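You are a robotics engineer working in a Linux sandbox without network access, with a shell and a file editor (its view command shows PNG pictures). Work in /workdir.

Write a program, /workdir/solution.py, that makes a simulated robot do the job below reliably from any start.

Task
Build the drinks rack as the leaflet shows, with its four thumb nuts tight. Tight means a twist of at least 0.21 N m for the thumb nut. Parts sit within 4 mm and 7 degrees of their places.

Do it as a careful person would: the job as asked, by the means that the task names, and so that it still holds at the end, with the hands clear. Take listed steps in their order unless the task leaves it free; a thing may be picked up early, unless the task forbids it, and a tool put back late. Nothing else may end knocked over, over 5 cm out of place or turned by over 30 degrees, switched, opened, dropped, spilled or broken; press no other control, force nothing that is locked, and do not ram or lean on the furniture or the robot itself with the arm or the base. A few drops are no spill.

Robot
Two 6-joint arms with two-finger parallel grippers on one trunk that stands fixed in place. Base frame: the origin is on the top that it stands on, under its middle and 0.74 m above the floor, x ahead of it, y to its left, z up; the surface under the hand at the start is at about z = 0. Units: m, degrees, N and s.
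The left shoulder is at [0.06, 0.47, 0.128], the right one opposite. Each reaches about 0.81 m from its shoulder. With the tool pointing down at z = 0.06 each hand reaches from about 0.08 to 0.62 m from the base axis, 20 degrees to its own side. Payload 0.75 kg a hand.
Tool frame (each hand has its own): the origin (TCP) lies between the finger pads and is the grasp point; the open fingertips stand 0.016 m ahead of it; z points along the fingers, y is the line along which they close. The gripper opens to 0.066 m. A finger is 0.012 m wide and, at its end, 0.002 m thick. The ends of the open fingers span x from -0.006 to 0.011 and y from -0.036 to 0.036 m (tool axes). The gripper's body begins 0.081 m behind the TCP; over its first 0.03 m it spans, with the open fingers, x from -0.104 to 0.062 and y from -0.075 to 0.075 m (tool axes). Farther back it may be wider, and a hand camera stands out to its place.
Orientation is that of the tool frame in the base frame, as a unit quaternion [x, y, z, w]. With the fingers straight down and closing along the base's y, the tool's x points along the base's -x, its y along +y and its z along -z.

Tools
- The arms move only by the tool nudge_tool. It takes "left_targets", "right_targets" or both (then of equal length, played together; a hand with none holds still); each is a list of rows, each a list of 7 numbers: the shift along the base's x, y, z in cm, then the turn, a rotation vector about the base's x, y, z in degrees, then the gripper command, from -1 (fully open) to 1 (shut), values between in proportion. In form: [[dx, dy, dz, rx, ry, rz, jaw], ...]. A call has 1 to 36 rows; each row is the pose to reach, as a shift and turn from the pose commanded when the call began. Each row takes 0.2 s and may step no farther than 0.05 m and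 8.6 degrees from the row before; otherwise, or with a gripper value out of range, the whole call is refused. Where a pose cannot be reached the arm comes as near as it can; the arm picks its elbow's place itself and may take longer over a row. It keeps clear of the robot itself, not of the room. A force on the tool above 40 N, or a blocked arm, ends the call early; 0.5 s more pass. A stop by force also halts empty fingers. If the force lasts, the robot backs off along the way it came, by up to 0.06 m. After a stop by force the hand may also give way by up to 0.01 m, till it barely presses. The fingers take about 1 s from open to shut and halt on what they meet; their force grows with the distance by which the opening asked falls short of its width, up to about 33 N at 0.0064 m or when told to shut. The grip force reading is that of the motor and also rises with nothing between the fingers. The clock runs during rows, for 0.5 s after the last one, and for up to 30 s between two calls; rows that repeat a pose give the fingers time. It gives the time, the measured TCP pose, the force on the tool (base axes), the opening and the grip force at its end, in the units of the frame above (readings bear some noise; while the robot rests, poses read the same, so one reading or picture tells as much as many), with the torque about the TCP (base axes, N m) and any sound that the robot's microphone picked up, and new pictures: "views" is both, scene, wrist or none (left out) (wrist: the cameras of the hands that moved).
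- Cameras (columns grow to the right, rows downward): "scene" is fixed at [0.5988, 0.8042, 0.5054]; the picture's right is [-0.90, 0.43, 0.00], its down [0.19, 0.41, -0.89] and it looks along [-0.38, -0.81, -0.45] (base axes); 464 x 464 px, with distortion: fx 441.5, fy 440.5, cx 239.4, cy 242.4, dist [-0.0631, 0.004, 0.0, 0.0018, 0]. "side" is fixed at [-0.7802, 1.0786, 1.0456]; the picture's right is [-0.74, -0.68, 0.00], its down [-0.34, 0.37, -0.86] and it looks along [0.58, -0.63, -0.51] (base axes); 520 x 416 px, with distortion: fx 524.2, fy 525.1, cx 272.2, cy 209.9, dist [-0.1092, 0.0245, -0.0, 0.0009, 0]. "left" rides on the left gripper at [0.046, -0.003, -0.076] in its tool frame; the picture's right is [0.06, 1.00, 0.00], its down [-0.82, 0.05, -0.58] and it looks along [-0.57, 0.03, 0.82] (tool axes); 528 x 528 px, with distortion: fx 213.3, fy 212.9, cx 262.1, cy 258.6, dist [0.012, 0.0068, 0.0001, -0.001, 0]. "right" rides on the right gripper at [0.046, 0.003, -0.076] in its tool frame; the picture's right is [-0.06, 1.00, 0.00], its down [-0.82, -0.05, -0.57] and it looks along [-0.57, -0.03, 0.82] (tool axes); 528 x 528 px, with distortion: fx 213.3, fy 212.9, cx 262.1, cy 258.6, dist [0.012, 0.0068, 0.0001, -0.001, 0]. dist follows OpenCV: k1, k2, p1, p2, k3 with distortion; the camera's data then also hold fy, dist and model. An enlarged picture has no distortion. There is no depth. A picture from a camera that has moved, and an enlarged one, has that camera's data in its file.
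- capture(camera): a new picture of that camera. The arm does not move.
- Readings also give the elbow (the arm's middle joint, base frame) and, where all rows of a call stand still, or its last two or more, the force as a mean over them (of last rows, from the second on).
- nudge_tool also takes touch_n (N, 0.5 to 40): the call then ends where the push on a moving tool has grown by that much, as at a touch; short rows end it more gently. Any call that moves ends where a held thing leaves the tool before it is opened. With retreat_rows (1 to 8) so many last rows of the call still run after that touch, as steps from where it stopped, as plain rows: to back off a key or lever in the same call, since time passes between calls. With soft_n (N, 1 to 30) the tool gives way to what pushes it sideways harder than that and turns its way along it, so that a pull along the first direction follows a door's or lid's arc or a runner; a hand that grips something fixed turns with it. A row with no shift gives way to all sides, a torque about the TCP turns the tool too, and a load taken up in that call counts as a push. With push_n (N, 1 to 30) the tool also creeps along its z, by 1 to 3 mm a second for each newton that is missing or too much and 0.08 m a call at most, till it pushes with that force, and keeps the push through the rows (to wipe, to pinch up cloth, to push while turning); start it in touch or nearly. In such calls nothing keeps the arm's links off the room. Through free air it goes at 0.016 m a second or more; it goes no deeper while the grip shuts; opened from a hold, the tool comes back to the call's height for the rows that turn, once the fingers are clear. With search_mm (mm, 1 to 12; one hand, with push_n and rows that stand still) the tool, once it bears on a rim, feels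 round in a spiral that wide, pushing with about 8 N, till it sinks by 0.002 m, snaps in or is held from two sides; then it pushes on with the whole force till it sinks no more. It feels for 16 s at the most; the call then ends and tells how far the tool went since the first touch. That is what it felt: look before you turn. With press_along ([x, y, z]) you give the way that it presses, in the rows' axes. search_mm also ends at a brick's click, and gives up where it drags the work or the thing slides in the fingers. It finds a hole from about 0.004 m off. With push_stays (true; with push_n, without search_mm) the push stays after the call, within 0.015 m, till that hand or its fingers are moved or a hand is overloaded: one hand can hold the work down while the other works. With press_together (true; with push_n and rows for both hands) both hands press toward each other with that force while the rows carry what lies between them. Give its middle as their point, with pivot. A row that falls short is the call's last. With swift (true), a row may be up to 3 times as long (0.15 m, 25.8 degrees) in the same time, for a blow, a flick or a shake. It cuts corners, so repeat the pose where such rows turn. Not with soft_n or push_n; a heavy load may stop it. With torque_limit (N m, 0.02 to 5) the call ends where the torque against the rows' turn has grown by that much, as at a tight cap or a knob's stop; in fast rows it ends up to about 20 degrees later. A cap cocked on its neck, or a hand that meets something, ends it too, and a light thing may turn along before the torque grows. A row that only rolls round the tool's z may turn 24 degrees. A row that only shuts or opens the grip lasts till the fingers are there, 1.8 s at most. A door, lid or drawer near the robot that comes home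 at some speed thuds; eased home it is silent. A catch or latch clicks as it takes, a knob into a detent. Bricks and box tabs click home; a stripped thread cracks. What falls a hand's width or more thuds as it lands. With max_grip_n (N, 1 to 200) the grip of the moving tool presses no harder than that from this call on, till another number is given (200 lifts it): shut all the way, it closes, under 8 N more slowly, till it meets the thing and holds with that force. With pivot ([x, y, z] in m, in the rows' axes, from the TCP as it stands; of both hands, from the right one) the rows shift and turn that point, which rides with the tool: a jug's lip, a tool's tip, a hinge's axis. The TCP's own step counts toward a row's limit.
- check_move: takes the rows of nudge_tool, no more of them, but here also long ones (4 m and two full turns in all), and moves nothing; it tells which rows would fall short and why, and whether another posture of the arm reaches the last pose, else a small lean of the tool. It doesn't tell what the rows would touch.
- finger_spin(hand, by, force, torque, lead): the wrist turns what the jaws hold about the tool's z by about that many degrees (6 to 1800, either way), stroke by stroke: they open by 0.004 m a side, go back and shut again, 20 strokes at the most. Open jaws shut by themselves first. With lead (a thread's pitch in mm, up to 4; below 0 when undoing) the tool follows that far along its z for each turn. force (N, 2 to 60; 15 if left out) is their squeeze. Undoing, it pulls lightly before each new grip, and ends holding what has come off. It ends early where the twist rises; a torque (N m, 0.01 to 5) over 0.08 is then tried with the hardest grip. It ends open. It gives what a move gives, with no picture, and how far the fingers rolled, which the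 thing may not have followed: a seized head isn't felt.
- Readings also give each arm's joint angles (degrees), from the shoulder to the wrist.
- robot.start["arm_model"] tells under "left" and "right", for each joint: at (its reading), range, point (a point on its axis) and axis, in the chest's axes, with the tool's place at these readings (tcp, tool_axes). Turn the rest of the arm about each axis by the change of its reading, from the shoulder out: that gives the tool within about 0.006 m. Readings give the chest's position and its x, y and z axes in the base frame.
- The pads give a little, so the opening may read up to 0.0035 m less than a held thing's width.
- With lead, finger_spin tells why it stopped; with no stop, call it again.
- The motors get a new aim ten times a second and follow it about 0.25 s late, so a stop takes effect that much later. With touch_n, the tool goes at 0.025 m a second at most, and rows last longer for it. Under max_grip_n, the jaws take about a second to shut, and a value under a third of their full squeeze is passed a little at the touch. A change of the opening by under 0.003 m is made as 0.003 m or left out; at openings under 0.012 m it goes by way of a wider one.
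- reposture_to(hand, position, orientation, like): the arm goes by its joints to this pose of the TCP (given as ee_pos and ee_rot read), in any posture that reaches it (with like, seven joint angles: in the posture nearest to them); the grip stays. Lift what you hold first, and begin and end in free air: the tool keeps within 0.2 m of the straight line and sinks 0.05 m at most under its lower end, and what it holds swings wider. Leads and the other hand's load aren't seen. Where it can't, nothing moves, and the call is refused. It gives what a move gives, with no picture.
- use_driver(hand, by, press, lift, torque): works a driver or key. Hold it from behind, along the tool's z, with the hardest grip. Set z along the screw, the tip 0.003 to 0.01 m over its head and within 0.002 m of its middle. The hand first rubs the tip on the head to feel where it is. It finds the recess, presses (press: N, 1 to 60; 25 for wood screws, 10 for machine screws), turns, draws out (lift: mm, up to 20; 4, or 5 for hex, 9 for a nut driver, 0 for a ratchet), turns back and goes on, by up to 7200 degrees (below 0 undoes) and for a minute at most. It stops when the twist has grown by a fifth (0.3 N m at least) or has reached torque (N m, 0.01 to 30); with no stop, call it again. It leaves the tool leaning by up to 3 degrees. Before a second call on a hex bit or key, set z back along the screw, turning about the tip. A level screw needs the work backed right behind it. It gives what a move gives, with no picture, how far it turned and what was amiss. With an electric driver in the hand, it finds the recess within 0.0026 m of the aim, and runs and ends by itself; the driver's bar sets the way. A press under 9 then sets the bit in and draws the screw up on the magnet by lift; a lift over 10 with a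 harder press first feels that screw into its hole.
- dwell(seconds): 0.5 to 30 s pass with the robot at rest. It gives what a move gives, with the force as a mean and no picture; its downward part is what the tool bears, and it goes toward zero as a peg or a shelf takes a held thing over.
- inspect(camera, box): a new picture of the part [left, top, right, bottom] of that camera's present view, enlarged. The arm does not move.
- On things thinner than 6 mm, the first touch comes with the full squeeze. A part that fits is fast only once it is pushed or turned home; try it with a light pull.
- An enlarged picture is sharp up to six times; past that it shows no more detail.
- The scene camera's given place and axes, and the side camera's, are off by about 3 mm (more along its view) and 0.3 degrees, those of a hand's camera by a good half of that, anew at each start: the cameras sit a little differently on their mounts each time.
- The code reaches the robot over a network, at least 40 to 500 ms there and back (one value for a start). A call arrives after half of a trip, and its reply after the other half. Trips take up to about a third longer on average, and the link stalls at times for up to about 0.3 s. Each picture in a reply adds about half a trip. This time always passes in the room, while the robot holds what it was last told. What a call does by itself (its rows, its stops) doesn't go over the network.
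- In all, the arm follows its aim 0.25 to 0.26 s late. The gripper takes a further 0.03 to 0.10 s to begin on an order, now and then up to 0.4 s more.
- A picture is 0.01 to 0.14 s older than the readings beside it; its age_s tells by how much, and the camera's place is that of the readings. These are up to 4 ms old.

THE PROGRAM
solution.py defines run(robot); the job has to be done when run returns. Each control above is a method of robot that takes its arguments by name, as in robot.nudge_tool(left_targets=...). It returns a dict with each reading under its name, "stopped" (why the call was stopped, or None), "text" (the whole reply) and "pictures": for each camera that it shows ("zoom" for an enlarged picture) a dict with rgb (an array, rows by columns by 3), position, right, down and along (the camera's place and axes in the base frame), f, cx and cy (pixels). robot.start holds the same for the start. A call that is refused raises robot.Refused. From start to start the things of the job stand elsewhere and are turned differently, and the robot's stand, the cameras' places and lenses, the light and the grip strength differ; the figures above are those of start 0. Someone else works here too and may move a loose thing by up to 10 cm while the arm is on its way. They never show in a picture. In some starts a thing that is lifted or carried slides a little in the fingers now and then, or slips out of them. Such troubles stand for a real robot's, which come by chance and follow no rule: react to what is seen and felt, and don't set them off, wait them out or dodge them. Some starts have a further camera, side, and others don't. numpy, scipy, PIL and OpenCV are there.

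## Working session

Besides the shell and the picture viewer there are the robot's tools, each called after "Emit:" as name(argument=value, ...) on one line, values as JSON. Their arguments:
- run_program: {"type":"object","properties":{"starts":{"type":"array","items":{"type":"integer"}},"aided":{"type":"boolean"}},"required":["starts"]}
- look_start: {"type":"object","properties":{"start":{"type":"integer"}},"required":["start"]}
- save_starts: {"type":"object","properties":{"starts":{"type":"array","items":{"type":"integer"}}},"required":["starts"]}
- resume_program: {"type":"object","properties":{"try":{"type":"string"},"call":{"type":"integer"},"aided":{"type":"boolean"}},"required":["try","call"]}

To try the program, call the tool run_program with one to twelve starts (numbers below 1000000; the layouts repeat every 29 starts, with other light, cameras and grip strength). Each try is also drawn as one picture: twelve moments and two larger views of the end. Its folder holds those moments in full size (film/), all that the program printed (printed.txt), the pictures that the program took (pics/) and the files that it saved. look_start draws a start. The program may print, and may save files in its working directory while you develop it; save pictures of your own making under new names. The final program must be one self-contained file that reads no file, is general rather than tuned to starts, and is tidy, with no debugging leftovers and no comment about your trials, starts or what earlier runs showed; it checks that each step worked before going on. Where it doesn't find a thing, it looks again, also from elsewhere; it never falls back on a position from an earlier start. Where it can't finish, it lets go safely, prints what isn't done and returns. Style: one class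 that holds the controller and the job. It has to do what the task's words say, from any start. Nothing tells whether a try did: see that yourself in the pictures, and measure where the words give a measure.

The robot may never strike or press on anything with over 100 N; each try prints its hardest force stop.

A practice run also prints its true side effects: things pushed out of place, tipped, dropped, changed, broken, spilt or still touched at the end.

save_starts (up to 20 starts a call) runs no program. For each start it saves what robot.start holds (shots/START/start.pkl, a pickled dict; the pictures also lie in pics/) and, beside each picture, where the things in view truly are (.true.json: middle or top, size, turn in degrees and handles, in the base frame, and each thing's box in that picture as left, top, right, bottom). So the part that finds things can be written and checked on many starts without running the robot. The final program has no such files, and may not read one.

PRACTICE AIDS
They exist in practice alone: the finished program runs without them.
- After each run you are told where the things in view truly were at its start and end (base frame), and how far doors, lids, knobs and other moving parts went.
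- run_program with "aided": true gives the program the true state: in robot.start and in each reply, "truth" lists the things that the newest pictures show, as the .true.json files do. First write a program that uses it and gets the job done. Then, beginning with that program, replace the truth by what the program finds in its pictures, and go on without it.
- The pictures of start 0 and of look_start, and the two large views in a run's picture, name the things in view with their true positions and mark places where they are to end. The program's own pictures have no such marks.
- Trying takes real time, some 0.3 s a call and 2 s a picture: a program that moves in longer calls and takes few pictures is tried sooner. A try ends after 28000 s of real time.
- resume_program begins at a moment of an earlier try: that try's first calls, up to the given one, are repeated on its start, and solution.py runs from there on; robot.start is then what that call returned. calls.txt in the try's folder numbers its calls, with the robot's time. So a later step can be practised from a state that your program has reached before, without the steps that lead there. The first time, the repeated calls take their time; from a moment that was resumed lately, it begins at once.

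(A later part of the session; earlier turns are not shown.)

Emit:
run_program(starts=[228,229,230,231,232,233,234,235,236,237,238,239])

```text
start 228: the program ran to its end; ended at 2220 s after 1339 calls; force stops 0; side effects: none; picture: runs/057_start228/film.png
truly, at the start (base frame, m): upper deck middle [0.415, 0.252, 0.015], turned -5.0 degrees; rack post middle [0.495, -0.303, 0.091], turned -90.0 degrees; bay divider middle [0.295, -0.312, 0.033], turned -90.0 degrees; rack post middle [0.495, -0.361, 0.091], turned -90.0 degrees; bay divider middle [0.295, -0.364, 0.033], turned -90.0 degrees; rack post middle [0.495, -0.419, 0.091], turned -90.0 degrees; bay divider middle [0.295, -0.416, 0.033], turned -90.0 degrees; rack post middle [0.495, -0.477, 0.091], turned -90.0 degrees; bay divider middle [0.295, -0.468, 0.033], turned -90.0 degrees; red bay tag middle [0.203, -0.111, 0.015], turned -134.0 degrees; orange bay tag middle [0.207, -0.034, 0.015], turned 124.0 degrees; yellow bay tag middle [0.486, 0.03, 0.015], turned 1.0 degrees; green bay tag middle [0.152, 0.206, 0.015], turned -80.0 degrees; blue bay tag middle [0.218, -0.511, 0.015], turned -158.0 degrees; purple bay tag middle [0.227, -0.187, 0.015], turned -37.0 degrees; drinks sign middle [0.405, -0.39, 0.038], turned -90.0 degrees
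truly, at the end (base frame, m): upper deck middle [0.361, -0.064, 0.169], turned -90.0 degrees; rack post middle [0.416, 0.08, 0.101], turned 89.0 degrees; rack post middle [0.304, -0.21, 0.101], turned -2.0 degrees; bay divider middle [0.363, -0.107, 0.197], turned -90.0 degrees; rack post middle [0.305, 0.081, 0.101], turned 0.0 degrees; bay divider middle [0.361, -0.108, 0.043], turned -90.0 degrees; rack post middle [0.416, -0.21, 0.101], turned -92.0 degrees; bay divider middle [0.362, -0.021, 0.043], turned -90.0 degrees; red bay tag middle [0.297, 0.022, 0.187], turned -90.0 degrees; orange bay tag middle [0.297, -0.064, 0.187], turned 90.0 degrees; yellow bay tag middle [0.298, -0.149, 0.187], turned -90.0 degrees; green bay tag middle [0.297, 0.022, 0.033], turned -90.0 degrees; blue bay tag middle [0.296, -0.064, 0.033], turned -90.0 degrees; purple bay tag middle [0.297, -0.15, 0.033], turned -90.0 degrees; drinks sign middle [0.425, -0.064, 0.202], turned -90.0 degrees; thumb nut middle [0.416, 0.08, 0.179], turned 142.0 degrees
The rack is built.

start 229: the program ran to its end; ended at 2606 s after 1479 calls; force stops 0; side effects: none; picture: runs/057_start229/film.png
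truly, at the start (base frame, m): upper deck middle [0.32, 0.241, 0.015], turned -2.0 degrees; rack post middle [0.445, -0.303, 0.091], turned -90.0 degrees; bay divider middle [0.245, -0.312, 0.033], turned -90.0 degrees; rack post middle [0.445, -0.361, 0.091], turned -90.0 degrees; bay divider middle [0.245, -0.364, 0.033], turned -90.0 degrees; rack post middle [0.445, -0.419, 0.091], turned -90.0 degrees; bay divider middle [0.245, -0.416, 0.033], turned -90.0 degrees; rack post middle [0.445, -0.477, 0.091], turned -90.0 degrees; bay divider middle [0.245, -0.468, 0.033], turned -90.0 degrees; red bay tag middle [0.335, 0.131, 0.015], turned 2.0 degrees; orange bay tag middle [0.159, 0.015, 0.015], turned 33.0 degrees; yellow bay tag middle [0.102, 0.059, 0.015], turned -12.0 degrees; green bay tag middle [0.217, 0.358, 0.015], turned 75.0 degrees; blue bay tag middle [0.43, -0.113, 0.015], turned -125.0 degrees; purple bay tag middle [0.18, -0.113, 0.015], turned -42.0 degrees; drinks sign middle [0.355, -0.39, 0.038], turned -90.0 degrees
truly, at the end (base frame, m): upper deck middle [0.311, -0.064, 0.169], turned -90.0 degrees; rack post middle [0.253, -0.21, 0.101], turned -1.0 degrees; bay divider middle [0.313, -0.109, 0.197], turned -90.0 degrees; rack post middle [0.365, -0.21, 0.101], turned -91.0 degrees; bay divider middle [0.313, -0.019, 0.197], turned -90.0 degrees; rack post middle [0.255, 0.08, 0.101], turned 0.0 degrees; bay divider middle [0.311, -0.108, 0.043], turned -90.0 degrees; rack post middle [0.366, 0.08, 0.101], turned -2.0 degrees; bay divider middle [0.312, -0.022, 0.043], turned -90.0 degrees; red bay tag middle [0.248, 0.022, 0.187], turned 90.0 degrees; orange bay tag middle [0.248, -0.065, 0.187], turned 90.0 degrees; yellow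 bay tag middle [0.247, -0.15, 0.187], turned -90.0 degrees; green bay tag middle [0.247, 0.022, 0.033], turned 90.0 degrees; blue bay tag middle [0.246, -0.064, 0.033], turned -90.0 degrees; purple bay tag middle [0.247, -0.15, 0.033], turned -90.0 degrees; drinks sign middle [0.374, -0.065, 0.202], turned -90.0 degrees
Trying again: the nut is not where it was.
Trying again: the nut slipped out of the fingers.
Trying again: the hand was stopped on its way.
The rack is built.

start 230: the program ran to its end; ended at 2255 s after 1476 calls; force stops 0; side effects: none; picture: runs/057_start230/film.png
truly, at the start (base frame, m): upper deck middle [0.387, 0.294, 0.015], turned 0.0 degrees; rack post middle [0.495, -0.253, 0.091], turned -90.0 degrees; bay divider middle [0.295, -0.262, 0.033], turned -90.0 degrees; rack post middle [0.495, -0.311, 0.091], turned -90.0 degrees; bay divider middle [0.295, -0.314, 0.033], turned -90.0 degrees; rack post middle [0.495, -0.369, 0.091], turned -90.0 degrees; bay divider middle [0.295, -0.366, 0.033], turned -90.0 degrees; rack post middle [0.495, -0.427, 0.091], turned -90.0 degrees; bay divider middle [0.295, -0.418, 0.033], turned -90.0 degrees; red bay tag middle [0.195, 0.096, 0.015], turned -23.0 degrees; orange bay tag middle [0.217, 0.032, 0.015], turned -107.0 degrees; yellow bay tag middle [0.216, -0.251, 0.015], turned 20.0 degrees; green bay tag middle [0.19, 0.312, 0.015], turned 23.0 degrees; blue bay tag middle [0.492, -0.124, 0.015], turned -17.0 degrees; purple bay tag middle [0.19, -0.083, 0.015], turned -22.0 degrees; drinks sign middle [0.405, -0.34, 0.038], turned -90.0 degrees
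truly, at the end (base frame, m): upper deck middle [0.361, -0.014, 0.169], turned -90.0 degrees; rack post middle [0.416, 0.13, 0.101], turned 0.0 degrees; bay divider middle [0.362, 0.029, 0.197], turned 90.0 degrees; rack post middle [0.304, 0.131, 0.101], turned -90.0 degrees; bay divider middle [0.363, -0.058, 0.197], turned -90.0 degrees; rack post middle [0.416, -0.16, 0.101], turned 180.0 degrees; bay divider middle [0.361, -0.058, 0.043], turned -90.0 degrees; rack post middle [0.304, -0.16, 0.101], turned -2.0 degrees; bay divider middle [0.361, 0.028, 0.043], turned -90.0 degrees; red bay tag middle [0.297, 0.072, 0.187], turned 90.0 degrees; orange bay tag middle [0.297, -0.015, 0.187], turned -90.0 degrees; yellow bay tag middle [0.297, -0.1, 0.187], turned 90.0 degrees; green bay tag middle [0.297, 0.072, 0.033], turned -90.0 degrees; blue bay tag middle [0.296, -0.015, 0.033], turned 90.0 degrees; purple bay tag middle [0.296, -0.101, 0.033], turned -90.0 degrees; drinks sign middle [0.424, -0.015, 0.202], turned -90.0 degrees
Trying again: the post slipped out of the fingers.
Trying again: the post is the other way round.
The post cannot be put back: the post does not go in.
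Trying again: the nut slipped out of the fingers.
The rack is built.

start 231: the program ran to its end; ended at 2074 s after 1403 calls; force stops 0; side effects: none; picture: runs/057_start231/film.png
truly, at the start (base frame, m): upper deck middle [0.278, 0.233, 0.015], turned -177.0 degrees; rack post middle [0.445, -0.303, 0.091], turned -90.0 degrees; bay divider middle [0.245, -0.312, 0.033], turned -90.0 degrees; rack post middle [0.445, -0.361, 0.091], turned -90.0 degrees; bay divider middle [0.245, -0.364, 0.033], turned -90.0 degrees; rack post middle [0.445, -0.419, 0.091], turned -90.0 degrees; bay divider middle [0.245, -0.416, 0.033], turned -90.0 degrees; rack post middle [0.445, -0.477, 0.091], turned -90.0 degrees; bay divider middle [0.245, -0.468, 0.033], turned -90.0 degrees; red bay tag middle [0.155, 0.004, 0.015], turned 70.0 degrees; orange bay tag middle [0.08, -0.328, 0.015], turned -11.0 degrees; yellow bay tag middle [0.137, -0.055, 0.015], turned 121.0 degrees; green bay tag middle [0.128, 0.122, 0.015], turned 171.0 degrees; blue bay tag middle [0.196, -0.187, 0.015], turned 46.0 degrees; purple bay tag middle [0.208, -0.061, 0.015], turned 112.0 degrees; drinks sign middle [0.355, -0.39, 0.038], turned -90.0 degrees
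truly, at the end (base frame, m): upper deck middle [0.311, -0.064, 0.169], turned -90.0 degrees; rack post middle [0.254, -0.21, 0.101], turned -2.0 degrees; bay divider middle [0.313, -0.107, 0.197], turned -90.0 degrees; rack post middle [0.366, 0.08, 0.101], turned -1.0 degrees; bay divider middle [0.313, -0.021, 0.197], turned -90.0 degrees; rack post middle [0.366, -0.21, 0.101], turned -92.0 degrees; bay divider middle [0.311, -0.108, 0.043], turned -90.0 degrees; rack post middle [0.254, 0.08, 0.101], turned -1.0 degrees; bay divider middle [0.312, -0.022, 0.043], turned -90.0 degrees; red bay tag middle [0.248, 0.022, 0.187], turned 90.0 degrees; orange bay tag middle [0.248, -0.064, 0.187], turned 90.0 degrees; yellow bay tag middle [0.248, -0.15, 0.187], turned 90.0 degrees; green bay tag middle [0.247, 0.021, 0.033], turned 90.0 degrees; blue bay tag middle [0.247, -0.065, 0.033], turned 90.0 degrees; purple bay tag middle [0.247, -0.151, 0.033], turned 90.0 degrees; drinks sign middle [0.375, -0.064, 0.202], turned -90.0 degrees
The rack is built.

start 232: the program ran to its end; ended at 2480 s after 1432 calls; force stops 0; side effects: none; picture: runs/057_start232/film.png
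truly, at the start (base frame, m): upper deck middle [0.365, 0.23, 0.015], turned 0.0 degrees; rack post middle [0.495, -0.303, 0.091], turned -90.0 degrees; bay divider middle [0.295, -0.312, 0.033], turned -90.0 degrees; rack post middle [0.495, -0.361, 0.091], turned -90.0 degrees; bay divider middle [0.295, -0.364, 0.033], turned -90.0 degrees; rack post middle [0.495, -0.419, 0.091], turned -90.0 degrees; bay divider middle [0.295, -0.416, 0.033], turned -90.0 degrees; rack post middle [0.495, -0.477, 0.091], turned -90.0 degrees; bay divider middle [0.295, -0.468, 0.033], turned -90.0 degrees; red bay tag middle [0.126, -0.125, 0.015], turned 159.0 degrees; orange bay tag middle [0.482, -0.112, 0.015], turned -146.0 degrees; yellow bay tag middle [0.227, -0.018, 0.015], turned 105.0 degrees; green bay tag middle [0.064, 0.087, 0.015], turned 23.0 degrees; blue bay tag middle [0.51, -0.172, 0.015], turned -69.0 degrees; purple bay tag middle [0.119, -0.259, 0.015], turned 146.0 degrees; drinks sign middle [0.405, -0.39, 0.038], turned -90.0 degrees
truly, at the end (base frame, m): upper deck middle [0.361, -0.064, 0.169], turned -90.0 degrees; rack post middle [0.416, 0.08, 0.101], turned 89.0 degrees; bay divider middle [0.362, -0.021, 0.197], turned -90.0 degrees; rack post middle [0.303, -0.21, 0.101], turned -2.0 degrees; bay divider middle [0.362, -0.107, 0.197], turned -90.0 degrees; rack post middle [0.304, 0.081, 0.101], turned 0.0 degrees; bay divider middle [0.361, -0.108, 0.043], turned -90.0 degrees; rack post middle [0.416, -0.21, 0.101], turned -91.0 degrees; bay divider middle [0.362, -0.022, 0.043], turned -90.0 degrees; red bay tag middle [0.297, 0.022, 0.187], turned 90.0 degrees; orange bay tag middle [0.298, -0.064, 0.187], turned -90.0 degrees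; yellow bay tag middle [0.297, -0.15, 0.187], turned 90.0 degrees; green bay tag middle [0.297, 0.021, 0.033], turned 90.0 degrees; blue bay tag middle [0.297, -0.064, 0.033], turned -90.0 degrees; purple bay tag middle [0.297, -0.151, 0.033], turned 90.0 degrees; drinks sign middle [0.424, -0.064, 0.202], turned -90.0 degrees
Trying again: the yellow tag is not where it was.
The rack is built.

start 233: the program ran to its end; ended at 2319 s after 1387 calls; force stops 0; side effects: none; picture: runs/057_start233/film.png
truly, at the start (base frame, m): upper deck middle [0.354, 0.259, 0.015], turned -2.0 degrees; rack post middle [0.495, -0.253, 0.091], turned -90.0 degrees; bay divider middle [0.295, -0.262, 0.033], turned -90.0 degrees; rack post middle [0.495, -0.311, 0.091], turned -90.0 degrees; bay divider middle [0.295, -0.314, 0.033], turned -90.0 degrees; rack post middle [0.495, -0.369, 0.091], turned -90.0 degrees; bay divider middle [0.295, -0.366, 0.033], turned -90.0 degrees; rack post middle [0.495, -0.427, 0.091], turned -90.0 degrees; bay divider middle [0.295, -0.418, 0.033], turned -90.0 degrees; red bay tag middle [0.499, -0.127, 0.015], turned 140.0 degrees; orange bay tag middle [0.477, 0.129, 0.015], turned 36.0 degrees; yellow bay tag middle [0.213, -0.037, 0.015], turned -84.0 degrees; green bay tag middle [0.471, 0.075, 0.015], turned 52.0 degrees; blue bay tag middle [0.126, 0.002, 0.015], turned 57.0 degrees; purple bay tag middle [0.239, -0.12, 0.015], turned 140.0 degrees; drinks sign middle [0.405, -0.34, 0.038], turned -90.0 degrees
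truly, at the end (base frame, m): upper deck middle [0.36, -0.016, 0.169], turned -90.0 degrees; rack post middle [0.304, -0.16, 0.101], turned -1.0 degrees; bay divider middle [0.362, 0.028, 0.197], turned 90.0 degrees; rack post middle [0.416, 0.13, 0.101], turned 89.0 degrees; bay divider middle [0.362, -0.056, 0.197], turned -90.0 degrees; rack post middle [0.305, 0.13, 0.101], turned 0.0 degrees; bay divider middle [0.362, -0.058, 0.043], turned -90.0 degrees; rack post middle [0.416, -0.16, 0.101], turned -91.0 degrees; bay divider middle [0.362, 0.028, 0.043], turned -90.0 degrees; red bay tag middle [0.297, 0.071, 0.187], turned -90.0 degrees; orange bay tag middle [0.297, -0.015, 0.187], turned -90.0 degrees; yellow bay tag middle [0.297, -0.102, 0.187], turned 90.0 degrees; green bay tag middle [0.297, 0.071, 0.033], turned 90.0 degrees; blue bay tag middle [0.297, -0.014, 0.033], turned 90.0 degrees; purple bay tag middle [0.297, -0.1, 0.033], turned 90.0 degrees; drinks sign middle [0.424, -0.016, 0.202], turned -90.0 degrees
The rack is built.

start 234: the program ran to its end; ended at 2257 s after 1471 calls; force stops 0; side effects: none; picture: runs/057_start234/film.png
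truly, at the start (base frame, m): upper deck middle [0.372, 0.295, 0.015], turned -2.0 degrees; rack post middle [0.495, -0.253, 0.091], turned -90.0 degrees; bay divider middle [0.295, -0.262, 0.033], turned -90.0 degrees; rack post middle [0.495, -0.311, 0.091], turned -90.0 degrees; bay divider middle [0.295, -0.314, 0.033], turned -90.0 degrees; rack post middle [0.495, -0.369, 0.091], turned -90.0 degrees; bay divider middle [0.295, -0.366, 0.033], turned -90.0 degrees; rack post middle [0.495, -0.427, 0.091], turned -90.0 degrees; bay divider middle [0.295, -0.418, 0.033], turned -90.0 degrees; red bay tag middle [0.181, -0.188, 0.015], turned 141.0 degrees; orange bay tag middle [0.121, -0.029, 0.015], turned 97.0 degrees; yellow bay tag middle [0.482, 0.014, 0.015], turned -10.0 degrees; green bay tag middle [0.088, 0.069, 0.015], turned -104.0 degrees; purple bay tag middle [0.477, -0.046, 0.015], turned -103.0 degrees; drinks sign middle [0.405, -0.34, 0.038], turned -90.0 degrees; thumb nut middle [0.313, 0.486, 0.008], turned -110.0 degrees
truly, at the end (base frame, m): upper deck middle [0.36, -0.014, 0.169], turned -90.0 degrees; rack post middle [0.416, 0.13, 0.101], turned -1.0 degrees; bay divider middle [0.362, 0.029, 0.197], turned 90.0 degrees; rack post middle [0.304, -0.16, 0.101], turned -2.0 degrees; bay divider middle [0.362, -0.057, 0.197], turned -90.0 degrees; rack post middle [0.304, 0.131, 0.101], turned -1.0 degrees; bay divider middle [0.361, -0.058, 0.043], turned -90.0 degrees; rack post middle [0.416, -0.16, 0.101], turned -91.0 degrees; bay divider middle [0.361, 0.028, 0.043], turned -90.0 degrees; red bay tag middle [0.297, 0.072, 0.187], turned 90.0 degrees; orange bay tag middle [0.297, -0.014, 0.187], turned 90.0 degrees;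 yellow bay tag middle [0.296, -0.099, 0.187], turned -90.0 degrees; green bay tag middle [0.297, 0.071, 0.033], turned -90.0 degrees; purple bay tag middle [0.297, -0.101, 0.033], turned -90.0 degrees; drinks sign middle [0.423, -0.015, 0.202], turned -90.0 degrees; thumb nut middle [0.416, 0.131, 0.179], turned -180.0 degrees
Trying again: the nut is not where it was.
The rack is built.

start 235: the program ran to its end; ended at 2190 s after 1414 calls; force stops 0; side effects: none; picture: runs/057_start235/film.png
truly, at the start (base frame, m): upper deck middle [0.304, 0.227, 0.015], turned -4.0 degrees; rack post middle [0.445, -0.303, 0.091], turned -90.0 degrees; bay divider middle [0.245, -0.312, 0.033], turned -90.0 degrees; rack post middle [0.445, -0.361, 0.091], turned -90.0 degrees; bay divider middle [0.245, -0.364, 0.033], turned -90.0 degrees; rack post middle [0.445, -0.419, 0.091], turned -90.0 degrees; bay divider middle [0.245, -0.416, 0.033], turned -90.0 degrees; rack post middle [0.445, -0.477, 0.091], turned -90.0 degrees; bay divider middle [0.245, -0.468, 0.033], turned -90.0 degrees; red bay tag middle [0.447, -0.065, 0.015], turned 143.0 degrees; orange bay tag middle [0.138, -0.15, 0.015], turned -175.0 degrees; yellow bay tag middle [0.322, 0.354, 0.015], turned -46.0 degrees; green bay tag middle [0.141, 0.044, 0.015], turned -127.0 degrees; blue bay tag middle [0.431, -0.173, 0.015], turned -177.0 degrees; purple bay tag middle [0.114, -0.203, 0.015], turned -31.0 degrees; drinks sign middle [0.355, -0.39, 0.038], turned -90.0 degrees
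truly, at the end (base frame, m): upper deck middle [0.311, -0.064, 0.169], turned -90.0 degrees; rack post middle [0.254, -0.21, 0.101], turned -2.0 degrees; bay divider middle [0.314, -0.106, 0.197], turned -90.0 degrees; rack post middle [0.366, -0.21, 0.101], turned -92.0 degrees; bay divider middle [0.313, -0.021, 0.197], turned -90.0 degrees; rack post middle [0.254, 0.081, 0.101], turned -1.0 degrees; bay divider middle [0.312, -0.108, 0.043], turned -90.0 degrees; rack post middle [0.366, 0.08, 0.101], turned -1.0 degrees; bay divider middle [0.311, -0.022, 0.043], turned -90.0 degrees; red bay tag middle [0.249, 0.022, 0.187], turned -90.0 degrees; orange bay tag middle [0.248, -0.064, 0.187], turned 90.0 degrees; yellow bay tag middle [0.249, -0.15, 0.187], turned -90.0 degrees; green bay tag middle [0.247, 0.021, 0.033], turned -90.0 degrees; blue bay tag middle [0.247, -0.065, 0.033], turned -90.0 degrees; purple bay tag middle [0.247, -0.151, 0.033], turned -90.0 degrees; drinks sign middle [0.375, -0.064, 0.202], turned -90.0 degrees
The rack is built.

start 236: the program ran to its end; ended at 2436 s after 1344 calls; force stops 0; side effects: none; picture: runs/057_start236/film.png
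truly, at the start (base frame, m): upper deck middle [0.353, 0.272, 0.015], turned -4.0 degrees; rack post middle [0.495, -0.253, 0.091], turned -90.0 degrees; bay divider middle [0.295, -0.262, 0.033], turned -90.0 degrees; rack post middle [0.495, -0.311, 0.091], turned -90.0 degrees; bay divider middle [0.295, -0.314, 0.033], turned -90.0 degrees; rack post middle [0.495, -0.369, 0.091], turned -90.0 degrees; bay divider middle [0.295, -0.366, 0.033], turned -90.0 degrees; rack post middle [0.495, -0.427, 0.091], turned -90.0 degrees; bay divider middle [0.295, -0.418, 0.033], turned -90.0 degrees; red bay tag middle [0.133, -0.203, 0.015], turned -81.0 degrees; orange bay tag middle [0.22, -0.144, 0.015], turned 162.0 degrees; yellow bay tag middle [0.179, -0.031, 0.015], turned 132.0 degrees; green bay tag middle [0.289, 0.4, 0.015], turned -67.0 degrees; blue bay tag middle [0.479, -0.178, 0.015], turned -22.0 degrees; purple bay tag middle [0.243, 0.006, 0.015], turned 82.0 degrees; drinks sign middle [0.405, -0.34, 0.038], turned -90.0 degrees
truly, at the end (base frame, m): upper deck middle [0.36, -0.015, 0.169], turned -90.0 degrees; rack post middle [0.304, 0.13, 0.101], turned -1.0 degrees; bay divider middle [0.361, 0.028, 0.197], turned 90.0 degrees; rack post middle [0.416, 0.13, 0.101], turned 89.0 degrees; bay divider middle [0.361, -0.058, 0.197], turned -90.0 degrees; rack post middle [0.303, -0.16, 0.101], turned 0.0 degrees; bay divider middle [0.362, -0.058, 0.043], turned -90.0 degrees; rack post middle [0.416, -0.16, 0.101], turned -91.0 degrees; bay divider middle [0.361, 0.028, 0.043], turned -90.0 degrees; red bay tag middle [0.297, 0.071, 0.187], turned -90.0 degrees; orange bay tag middle [0.297, -0.015, 0.187], turned 90.0 degrees; yellow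 bay tag middle [0.297, -0.101, 0.187], turned 90.0 degrees; green bay tag middle [0.298, 0.071, 0.033], turned -90.0 degrees; blue bay tag middle [0.297, -0.014, 0.033], turned 90.0 degrees; purple bay tag middle [0.297, -0.1, 0.033], turned 90.0 degrees; drinks sign middle [0.421, -0.015, 0.202], turned -90.0 degrees
Trying again: the hand was stopped on its way.
The rack is built.

start 237: the program ran to its end; ended at 2099 s after 1376 calls; force stops 0; side effects: none; picture: runs/057_start237/film.png
truly, at the start (base frame, m): upper deck middle [0.343, 0.265, 0.015], turned -3.0 degrees; rack post middle [0.495, -0.253, 0.091], turned -90.0 degrees; bay divider middle [0.295, -0.262, 0.033], turned -90.0 degrees; rack post middle [0.495, -0.311, 0.091], turned -90.0 degrees; bay divider middle [0.295, -0.314, 0.033], turned -90.0 degrees; rack post middle [0.495, -0.369, 0.091], turned -90.0 degrees; bay divider middle [0.295, -0.366, 0.033], turned -90.0 degrees; rack post middle [0.495, -0.427, 0.091], turned -90.0 degrees; bay divider middle [0.295, -0.418, 0.033], turned -90.0 degrees; red bay tag middle [0.13, -0.367, 0.015], turned 141.0 degrees; orange bay tag middle [0.129, -0.119, 0.015], turned -174.0 degrees; yellow bay tag middle [0.182, -0.012, 0.015], turned -79.0 degrees; green bay tag middle [0.495, 0.018, 0.015], turned 72.0 degrees; blue bay tag middle [0.203, -0.066, 0.015], turned -97.0 degrees; purple bay tag middle [0.471, -0.049, 0.015], turned -130.0 degrees; drinks sign middle [0.405, -0.34, 0.038], turned -90.0 degrees
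truly, at the end (base frame, m): upper deck middle [0.361, -0.015, 0.169], turned -90.0 degrees; rack post middle [0.416, 0.13, 0.101], turned 0.0 degrees; bay divider middle [0.362, 0.027, 0.197], turned 90.0 degrees; rack post middle [0.304, -0.16, 0.101], turned -2.0 degrees; bay divider middle [0.362, -0.058, 0.197], turned -90.0 degrees; rack post middle [0.305, 0.131, 0.101], turned 0.0 degrees; bay divider middle [0.362, -0.058, 0.043], turned -90.0 degrees; rack post middle [0.416, -0.16, 0.101], turned -91.0 degrees; bay divider middle [0.362, 0.028, 0.043], turned -90.0 degrees; red bay tag middle [0.297, 0.072, 0.187], turned -90.0 degrees; orange bay tag middle [0.298, -0.015, 0.187], turned -90.0 degrees; yellow bay tag middle [0.298, -0.101, 0.187], turned -90.0 degrees; green bay tag middle [0.297, 0.071, 0.033], turned 90.0 degrees; blue bay tag middle [0.296, -0.015, 0.033], turned -90.0 degrees; purple bay tag middle [0.296, -0.101, 0.033], turned -90.0 degrees; drinks sign middle [0.425, -0.015, 0.202], turned -90.0 degrees
The rack is built.

start 238: the program ran to its end; ended at 2138 s after 1417 calls; force stops 0; side effects: none; picture: runs/057_start238/film.png
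truly, at the start (base frame, m): upper deck middle [0.394, 0.258, 0.015], turned 5.0 degrees; rack post middle [0.445, -0.303, 0.091], turned -90.0 degrees; bay divider middle [0.245, -0.312, 0.033], turned -90.0 degrees; rack post middle [0.445, -0.361, 0.091], turned -90.0 degrees; bay divider middle [0.245, -0.364, 0.033], turned -90.0 degrees; rack post middle [0.445, -0.419, 0.091], turned -90.0 degrees; bay divider middle [0.245, -0.416, 0.033], turned -90.0 degrees; rack post middle [0.445, -0.477, 0.091], turned -90.0 degrees; bay divider middle [0.245, -0.468, 0.033], turned -90.0 degrees; red bay tag middle [0.174, 0.041, 0.015], turned -33.0 degrees; orange bay tag middle [0.023, -0.262, 0.015], turned -31.0 degrees; yellow bay tag middle [0.055, 0.353, 0.015], turned -31.0 degrees; green bay tag middle [0.124, -0.106, 0.015], turned 133.0 degrees; blue bay tag middle [0.182, -0.232, 0.015], turned -138.0 degrees; purple bay tag middle [0.201, -0.08, 0.015], turned 58.0 degrees; drinks sign middle [0.355, -0.39, 0.038], turned -90.0 degrees
truly, at the end (base frame, m): upper deck middle [0.31, -0.064, 0.169], turned -90.0 degrees; rack post middle [0.366, 0.08, 0.101], turned -2.0 degrees; bay divider middle [0.312, -0.107, 0.197], turned -90.0 degrees; rack post middle [0.254, -0.21, 0.101], turned -2.0 degrees; bay divider middle [0.312, -0.021, 0.197], turned -90.0 degrees; rack post middle [0.366, -0.209, 0.101], turned -90.0 degrees; bay divider middle [0.312, -0.108, 0.043], turned -90.0 degrees; rack post middle [0.254, 0.08, 0.101], turned -1.0 degrees; bay divider middle [0.312, -0.022, 0.043], turned -90.0 degrees; red bay tag middle [0.247, 0.022, 0.187], turned 90.0 degrees; orange bay tag middle [0.247, -0.064, 0.187], turned -90.0 degrees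; yellow bay tag middle [0.247, -0.15, 0.187], turned 89.0 degrees; green bay tag middle [0.247, 0.021, 0.033], turned 90.0 degrees; blue bay tag middle [0.247, -0.064, 0.033], turned -90.0 degrees; purple bay tag middle [0.247, -0.15, 0.033], turned 90.0 degrees; drinks sign middle [0.371, -0.064, 0.202], turned -90.0 degrees
Trying again: the nut is not where it was.
Trying again: the yellow tag does not sit in its place.
The rack is built.

start 239: the program ran to its end; ended at 2207 s after 1363 calls; force stops 0; side effects: none; picture: runs/057_start239/film.png
truly, at the start (base frame, m): upper deck middle [0.409, 0.297, 0.015], turned -1.0 degrees; rack post middle [0.495, -0.253, 0.091], turned -90.0 degrees; bay divider middle [0.295, -0.262, 0.033], turned -90.0 degrees; rack post middle [0.495, -0.311, 0.091], turned -90.0 degrees; bay divider middle [0.295, -0.314, 0.033], turned -90.0 degrees; rack post middle [0.495, -0.369, 0.091], turned -90.0 degrees; bay divider middle [0.295, -0.366, 0.033], turned -90.0 degrees; rack post middle [0.495, -0.427, 0.091], turned -90.0 degrees; bay divider middle [0.295, -0.418, 0.033], turned -90.0 degrees; red bay tag middle [0.242, 0.032, 0.015], turned 108.0 degrees; orange bay tag middle [0.193, 0.094, 0.015], turned -21.0 degrees; yellow bay tag middle [0.327, -0.206, 0.015], turned 152.0 degrees; green bay tag middle [0.16, 0.287, 0.015], turned 147.0 degrees; blue bay tag middle [0.178, -0.176, 0.015], turned -40.0 degrees; purple bay tag middle [0.119, -0.327, 0.015], turned 87.0 degrees; drinks sign middle [0.405, -0.34, 0.038], turned -90.0 degrees
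truly, at the end (base frame, m): upper deck middle [0.361, -0.014, 0.169], turned -90.0 degrees; rack post middle [0.304, -0.16, 0.101], turned -2.0 degrees; bay divider middle [0.363, 0.027, 0.197], turned 90.0 degrees; rack post middle [0.416, 0.131, 0.101], turned 89.0 degrees; bay divider middle [0.363, -0.057, 0.197], turned -90.0 degrees; rack post middle [0.304, 0.13, 0.101], turned -1.0 degrees; bay divider middle [0.362, -0.058, 0.043], turned -90.0 degrees; rack post middle [0.416, -0.16, 0.101], turned -91.0 degrees; bay divider middle [0.361, 0.028, 0.043], turned -90.0 degrees; red bay tag middle [0.299, 0.072, 0.187], turned -90.0 degrees; orange bay tag middle [0.298, -0.014, 0.187], turned -90.0 degrees; yellow bay tag middle [0.298, -0.1, 0.187], turned 90.0 degrees; green bay tag middle [0.297, 0.071, 0.033], turned 90.0 degrees; blue bay tag middle [0.296, -0.015, 0.033], turned -90.0 degrees; purple bay tag middle [0.296, -0.101, 0.033], turned 90.0 degrees; drinks sign middle [0.425, -0.014, 0.202], turned -90.0 degrees
The rack is built.
```

```bash
cd /workdir && md5sum solution.py tmp/final_057.py && ls runs/057_start228 && ls runs/057_start228/film | head -20 && cat dev/nuts.py && head -c 1500 runs/057_start228/calls.txt
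```

```text
6438168bf558001b7af6bab0206536df  solution.py
6438168bf558001b7af6bab0206536df  tmp/final_057.py
calls.txt
film
film.png
pics
printed.txt
solution.py
00_0s.png
01_50s.png
02_97s.png
03_207s.png
04_331s.png
05_525s.png
06_739s.png
07_916s.png
08_1128s.png
09_1547s.png
10_1900s.png
11_2220s.png
import re,sys,numpy as np
for d in sys.argv[1:]:
    o=None; print(d)
    for l in open(d+'/out.txt'):
        m=re.match(r'\s*([\d.]+) #(\d+)\s+(.*)',l)
        if not m: continue
        r=m[3]; v=lambda:np.array(re.search(r'\[([^]]*)\]',r)[1].split(),float)
        if r.startswith('PLAN'):
            if o: print(o+last)
            o=f' #{m[2]} {r.split()[2][0]} {np.round(np.array(re.findall(r"\[([^]]*)\]",r)[1].split(),float))[:2]} short' if r.split()[1]=='nut' else None; last=''
        elif o is None: continue
        elif r.startswith('short'): o+=f' {v()[2]:.1f}'
        elif r.startswith('placed'): o+=f' placed {6+v()[2]:.1f} h'
        elif r.startswith('SCREW'): o+=f' {float(r.split()[2]):.1f}'
        elif r.startswith('twist'):
            last=f' -> {r.split()[2]}'
        elif r.startswith('TROUBLE'): o+=last+' <'+r[8:38]+'>'; last=''
    if o: print(o[:300]+last)
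1 0.9 s reposture_to
2 4.6 s nudge_tool
3 5.5 s reposture_to
4 9.2 s nudge_tool
5 9.3 s inspect
6 9.6 s inspect
7 14.1 s nudge_tool
8 14.2 s inspect
9 18.9 s nudge_tool
10 19.1 s inspect
11 20.7 s inspect
12 21.9 s inspect
13 22.6 s inspect
14 25.4 s nudge_tool
15 25.6 s inspect
16 26.7 s inspect
17 27.4 s inspect
18 31.4 s nudge_tool
19 31.6 s inspect
20 32.7 s inspect
21 33.2 s inspect
22 39.5 s nudge_tool
23 40.3 s nudge_tool
24 40.5 s inspect
25 41.5 s inspect
26 44.8 s nudge_tool
27 44.9 s inspect
28 50.1 s nudge_tool
29 50.3 s inspect
30 54.2 s nudge_tool
31 56.2 s nudge_tool
32 56.4 s inspect
33 56.6 s inspect
34 57.7 s inspect
35 61.2 s nudge_tool
36 61.4 s inspect
37 62.3 s inspect
38 66.5 s nudge_tool
39 66.7 s inspect
40 69.6 s nudge_tool
41 69.8 s inspect
42 73.7 s nudge_tool
43 73.9 s inspect
44 80.7 s nudge_tool
45 81.6 s nudge_tool
46 86.3 s nudge_tool
47 86.5 s inspect
48 88.5 s nudge_tool
49 88.6 s inspect
50 89.8 s nudge_tool
51 90.8 s nudge_tool
52 91.7 s nudge_tool
53 92.5 s nudge_tool
54 94.4 s nudge_tool
55 95.5 s nudge_tool
56 96.8 s nudge_tool
57 97.0 s inspect
58 102.9 s nudge_tool
59 108.3 s nudge_tool
60 108.5 s inspect
61 108.8 s inspect
62 109.2 s inspect
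63 110.2 s nudge_tool
64 110.3 s inspect
65 110.7 s inspect
66 111.0 s inspect
67 112.0 s nudge_tool
68 112.9 s nudge_tool
69 113.7 s nudge_tool
70 115.0 s nudge_tool
71 116.5 s nudge_tool
72 116.7 s inspect
73 117.0 s inspect
74 117.4 s inspect
75 119.3 s nudge_tool
76 120.8 s nudge_tool
77 122.
```

View /workdir/runs/057_start228/film.png

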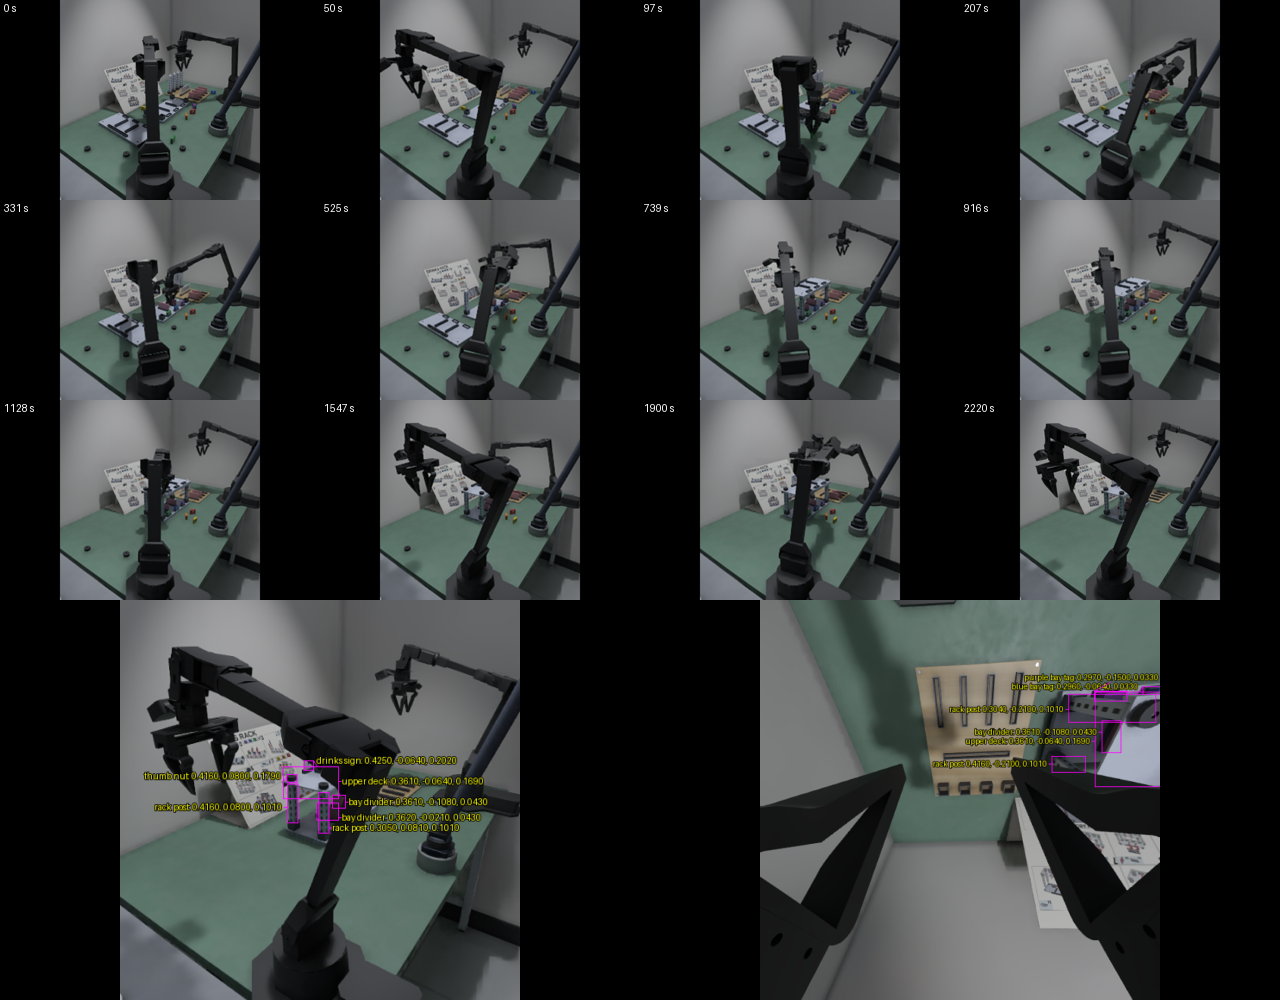

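```bash
cd /workdir && cat dev/tile.py dev/pics.py; ls runs/057_start228/pics | tail -40; grep -n "def screw" -A75 solution.py; grep -n "def tighten" -A45 solution.py
```

```text
import sys,numpy as np,cv2
from PIL import Image
def tile(files,out,cols=3,size=None):
    ims=[]
    for f in files:
        im=np.array(Image.open(f).convert('RGB')) if isinstance(f,str) else np.ascontiguousarray(f)
        if size: im=cv2.resize(im,(size,size*im.shape[0]//im.shape[1]),interpolation=cv2.INTER_AREA)
        if isinstance(f,str): cv2.putText(im,f.split('/')[-1][:-4],(4,im.shape[0]-8),0,0.5,(255,255,0),1)
        ims.append(im)
    H=max(i.shape[0] for i in ims);W=max(i.shape[1] for i in ims)
    rows=-(-len(ims)//cols); o=np.zeros((rows*H,cols*W,3),np.uint8)
    for k,i in enumerate(ims): o[k//cols*H:k//cols*H+i.shape[0],k%cols*W:k%cols*W+i.shape[1]]=i
    Image.fromarray(o).save(out)
if __name__=='__main__':
    tile(sys.argv[3:],'/workdir/tmp/t.png',int(sys.argv[1]),int(sys.argv[2]) or None)
"""pics.py run call... : file names of the pictures of those inspect calls"""
import sys,glob
run=sys.argv[1]; calls=[int(l.split()[0]) for l in open(f'/workdir/runs/{run}/calls.txt') if l.rstrip().endswith('inspect')]
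files=sorted(glob.glob(f'/workdir/runs/{run}/pics/*_zoom.png'),key=lambda f:int(f.split('/')[-1].split('_')[0]))
print(len(calls),len(files),file=sys.stderr)
m=dict(zip(calls,files)); print(*[m[int(c)] for c in sys.argv[2:]])
827_zoom.json
827_zoom.png
830_zoom.json
830_zoom.png
834_zoom.json
834_zoom.png
837_zoom.json
837_zoom.png
839_zoom.json
839_zoom.png
847_zoom.json
847_zoom.png
849_zoom.json
849_zoom.png
850_zoom.json
850_zoom.png
856_zoom.json
856_zoom.png
857_zoom.json
857_zoom.png
862_zoom.json
862_zoom.png
866_zoom.json
866_zoom.png
878_zoom.json
878_zoom.png
891_zoom.json
891_zoom.png
903_zoom.json
903_zoom.png
914_zoom.json
914_zoom.png
929_zoom.json
929_zoom.png
938_zoom.json
938_zoom.png
963_zoom.json
963_zoom.png
989_zoom.json
989_zoom.png
2181:    def tighten(self, arm, nut):
2182-        """Runs a nut down its stud and pulls it tight: to the aim, or several times as hard as the fingers can."""
2183-        surplus = 0
2184-        for _ in range(18):
2185-            if self.grip_nut(arm, nut):
2186-                most = self.wrench(arm, nut)
2187-                surplus += max(most - ASKED, 0)
2188-                if (most > TIGHT or surplus > .15) and nut.T[2, 3] < NUT_SEAT + 1.5 * MM:
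2189-                    self.let_go(arm)
2190-                    return
2191-        raise RuntimeError('a nut does not get tight')
2192-
2193-    # ------------------------------------------------------------ the job
2194-
2195-    def write_steps(self):
2196-        base, deck = self.base, self.deck
2197-        steps = ([(kind, base, (*at, FLOOR)) for kind, at in zip(TAG_COLOURS[:3], TAG_SLOTS)]
2198-                 + [('divider', base, (*at, FLOOR)) for at in DIVIDER_SLOTS]
2199-                 + [('post', base, (*at, FLOOR)) for at in CORNERS]
2200-                 + [('check', base, (0, 0, 0)), ('deck', base, (0, 0, 153))]
2201-                 + [('nut', deck, (*at, FLOOR + 6)) for at in CORNERS]
2202-                 + [('sign', deck, (*SIGN_SLOT, FLOOR))]
2203-                 + [('divider', deck, (*at, FLOOR)) for at in DIVIDER_SLOTS]
2204-                 + [(kind, deck, (*at, FLOOR)) for kind, at in zip(TAG_COLOURS[3:], TAG_SLOTS)]
2205-                 + [('check', deck, (0, 0, 0))])
2206-        self.steps = [Record(kind=kind, parent=parent, slot=pose(np.array(at) * MM), thing=None, done=False, tries=0)
2207-                      for kind, parent, at in steps]
2208-
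2209-    def goals(self, step):
2210-        turns = TURNS.get(step.kind, 2)
2211-        return [self.where(step.parent) @ step.slot @ pose(axes=spin(2, 2 * np.pi * k / turns)) for k in range(turns)]
2212-
2213-    def spare(self, kinds):
2214-        return [thing for thing in self.everything
2215-                if thing.kind in kinds and not any(thing is step.thing for step in self.steps)]
2216-
2217-    def carry(self, thing, plan, parent):
2218-        """Takes a thing to the planned place on parent, or on the table."""
2219-        thing.errand = Record(arm=plan.put.arm, parent=parent, slot=inverse(self.where(parent)) @ plan.place)
2220-        try:
2221-            self.park(self.other(plan.take.arm))
2222-            self.pick(plan.take.arm, thing, plan.take.grip)
2223-            if plan.put.arm is not plan.take.arm:
2224-                self.hand_over(thing, plan)
2225-            self.put(plan.put.arm, thing, parent, thing.errand.slot)
2226-        except Exception:
```

```bash
cd /workdir && cat dev/job.py | grep -v "self.log("
```

```text
from skills import *


class Job(Skills):
    def __init__(self, robot):
        self.wake_up(robot)
        self.furnish()
        self.base, self.deck, self.tray, self.leaflet = map(self.new_thing, ('base', 'deck', 'tray', 'leaflet'))
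        for kind, places in (('divider', TRAY_DIVIDERS), ('post', TRAY_POSTS), ('sign', [(0, 0)])):
            for at in places:
                self.new_thing(kind, pose(np.r_[at, 8] * MM), doubts(.5, .1, .3, .5), self.tray)
        for kind in TAG_COLOURS + ('nut',) * 4:
            self.new_thing(kind)
        self.deck_home = None
        self.write_steps()

    # ------------------------------------------------------------ the job

    def write_steps(self):
        base, deck = self.base, self.deck
        steps = ([(kind, base, (*at, FLOOR)) for kind, at in zip(TAG_COLOURS[:3], TAG_SLOTS)]
                 + [('divider', base, (*at, FLOOR)) for at in DIVIDER_SLOTS]
                 + [('post', base, (*at, FLOOR)) for at in CORNERS]
                 + [('check', base, (0, 0, 0)), ('deck', base, (0, 0, 153))]
                 + [('nut', deck, (*at, FLOOR + 6)) for at in CORNERS]
                 + [('sign', deck, (*SIGN_SLOT, FLOOR))]
                 + [('divider', deck, (*at, FLOOR)) for at in DIVIDER_SLOTS]
                 + [(kind, deck, (*at, FLOOR)) for kind, at in zip(TAG_COLOURS[3:], TAG_SLOTS)]
                 + [('check', deck, (0, 0, 0))])
        self.steps = [Record(kind=kind, parent=parent, slot=pose(np.array(at) * MM), thing=None, done=False, tries=0)
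                      for kind, parent, at in steps]

    def goals(self, step):
        turns = TURNS.get(step.kind, 2)
        return [self.where(step.parent) @ step.slot @ pose(axes=spin(2, 2 * np.pi * k / turns)) for k in range(turns)]

    def spare(self, kinds):
        return [thing for thing in self.everything
                if thing.kind in kinds and not any(thing is step.thing for step in self.steps)]

    def carry(self, thing, plan, parent):
        """Takes a thing to the planned place on parent, or on the table."""
        thing.errand = Record(arm=plan.put.arm, parent=parent, slot=inverse(self.where(parent)) @ plan.place)
        try:
            self.park(self.other(plan.take.arm))
            self.pick(plan.take.arm, thing, plan.take.grip)
            if plan.put.arm is not plan.take.arm:
                self.hand_over(thing, plan)
            self.put(plan.put.arm, thing, parent, thing.errand.slot)
        except Exception:
            plan.put.grip.cost += .7
            raise

    def find(self, things):
        """Makes sure that it is known where the things are, and which way up."""
        self.survey(things)
        for thing in things:
            if thing.fallen:
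                self.examine(thing)

    def bring_forward(self):
        """Takes the small parts that the rack is going to hide to the table's front."""
        for thing in self.spare(SMALL):
            self.find([thing])
            x, y, _ = (inverse(self.base.T) @ self.where(thing))[:3, 3]
            if x > .05 and abs(y) < .2:
                plan = self.plan(thing, list(islice(self.halts(thing), 72)))
                if plan is not None:
                    self.carry(thing, plan, None)

    def fetch(self, step):
        """Takes a spare part to the step's place, or to a halt on its way there."""
        spare = self.spare([step.kind])
        self.find([step.parent] + spare)
        slots = [inverse(self.where(step.parent)) @ goal for goal in self.goals(step)]
        for thing in spare:
            if thing.parent is step.parent and any(self.sits(thing, slot) for slot in slots):
                thing.errand.slot = next(slot for slot in slots if self.sits(thing, slot))
                self.confirm(thing)
                step.thing = thing
                return
        for group in filter(None, ([thing for thing in spare if self.out_of_order(thing)], spare)):
            plans = [(plan, thing) for thing in group if (plan := self.plan(thing, self.goals(step))) is not None]
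            if plans:
                break
            if self.move_aside(group[self.random.integers(len(group))]):
                return
        else:
            for thing in filter(self.out_of_order, spare):
                if thing.last is not None:
                    self.distrust(thing)
            raise RuntimeError(f'the {name_of(step)} is out of reach')
        plan, thing = min(plans, key=lambda entry: entry[0].cost)
        self.carry(thing, plan, None if plan.halt else step.parent)
        if not plan.halt:
            step.thing = thing

    def on_rack(self, thing):
        """Whether a spare part lies on the rack, where it is in the way."""
        return (np.abs((inverse(self.base.T) @ self.where(thing))[:2, 3]) < self.base.shape.high[:2]).all()

    def out_of_order(self, thing):
        """Whether a spare part lies where or as it shouldn't, so that it is to be taken first."""
        return self.on_rack(thing) or thing.parent is None and (thing.kind not in SMALL or thing.T[2, 2] < .9)

    def clear_rack(self):
        """Takes the deck, if it has fallen among the lower parts, by way of the posts back to where it lay."""
        deck = self.deck
        self.find([deck])
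        if deck.parent is None and self.on_rack(deck):
            seats = self.goals(next(step for step in self.steps if step.kind == 'deck'))
            for goals, parent in ((seats, self.base), ([self.deck_home], None)):
                plan = self.plan(deck, goals)
                if plan is not None:
                    self.carry(deck, plan, None if plan.halt else parent)
        elif self.deck_home is None:
            self.deck_home = deck.T

    def check(self, parent):
        """Looks over the parts that stand on a plate, and takes up the step of any that has left its place again."""
        for step in self.steps:
            if step.parent is parent and step.done and step.kind not in ('check', 'deck', 'nut'):
                thing = step.thing
                self.believe(thing, thing.errand.slot, SEATED, parent)
                near = [arm for arm in self.arms if self.seen(arm, self.where(arm), thing) > .4
                        and np.linalg.norm((self.camera(arm) - self.where(thing))[:3, 3]) < .3]
                step.thing, step.done = None, False
                self.confirm(thing, near[0] if near else None)
                step.thing, step.done = thing, True

    def carry_out(self, step):
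        if step.kind == 'check':
            self.clear_rack()
            if step.parent is self.deck or self.deck.parent is None:
                self.check(step.parent)
            step.done = True
            return
        if step.kind == 'post':
            self.bring_forward()
        if step.thing is None or step.thing.T is None:
            step.thing = None
            self.fetch(step)
        if step.thing is not None:
            if step.kind == 'nut':
                self.tighten(step.thing.errand.arm, step.thing)
            step.done = True

    def recover(self):
        """After a mishap: puts back what a hand holds, draws the hands back and doubts where the plates are."""
        for arm in self.arms:
            thing = self.held(arm)
            try:
                if thing is not None:
                    self.put(arm, thing, *self.refuge(arm, thing))
            except Exception as trouble:
                print(f'The {name_of(thing)} cannot be put back: {trouble}.')
            try:
                if self.held(arm) is not None:
                    self.lower(arm, thing)
                if self.clearance(arm, arm.q, self.obstacles(arm), arm.width) < .02 or arm.opening < .01:
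                    self.let_go(arm)
            except Exception as trouble:
                print(f'The {arm.name} hand cannot draw back: {trouble}.')
                arm.lost = True
        for thing in (self.base, self.tray):
            if thing.T is not None:
                self.loosen(thing, doubts(2, 0, 0, 1))
        for step in self.steps:
            if step.kind == 'check' and self.deck.fallen:
                step.done = False

    def build(self):
        """Goes through the leaflet's steps in order, trying each again until it has worked."""
        surveyed = False
        while (step := next((step for step in self.steps if not step.done), None)) and step.tries < 14:
            step.tries += 1
            try:
                if not surveyed:
                    surveyed = True
                    self.survey(self.everything, thorough=True)
                self.carry_out(step)
            except Exception as trouble:
                print(f'Trying again: {trouble}.')
                self.recover()
            if step.done:
                self.caution = 0
        for arm in self.arms:
            try:
                self.park(arm)
            except Exception as trouble:
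                print(f'The {arm.name} hand stays where it is: {trouble}.')
        left = [f'{name_of(step)} on the {step.parent.kind}' for step in self.steps if not step.done]
        print('Not done: ' + ', '.join(left) + '.' if left else 'The rack is built.')
```

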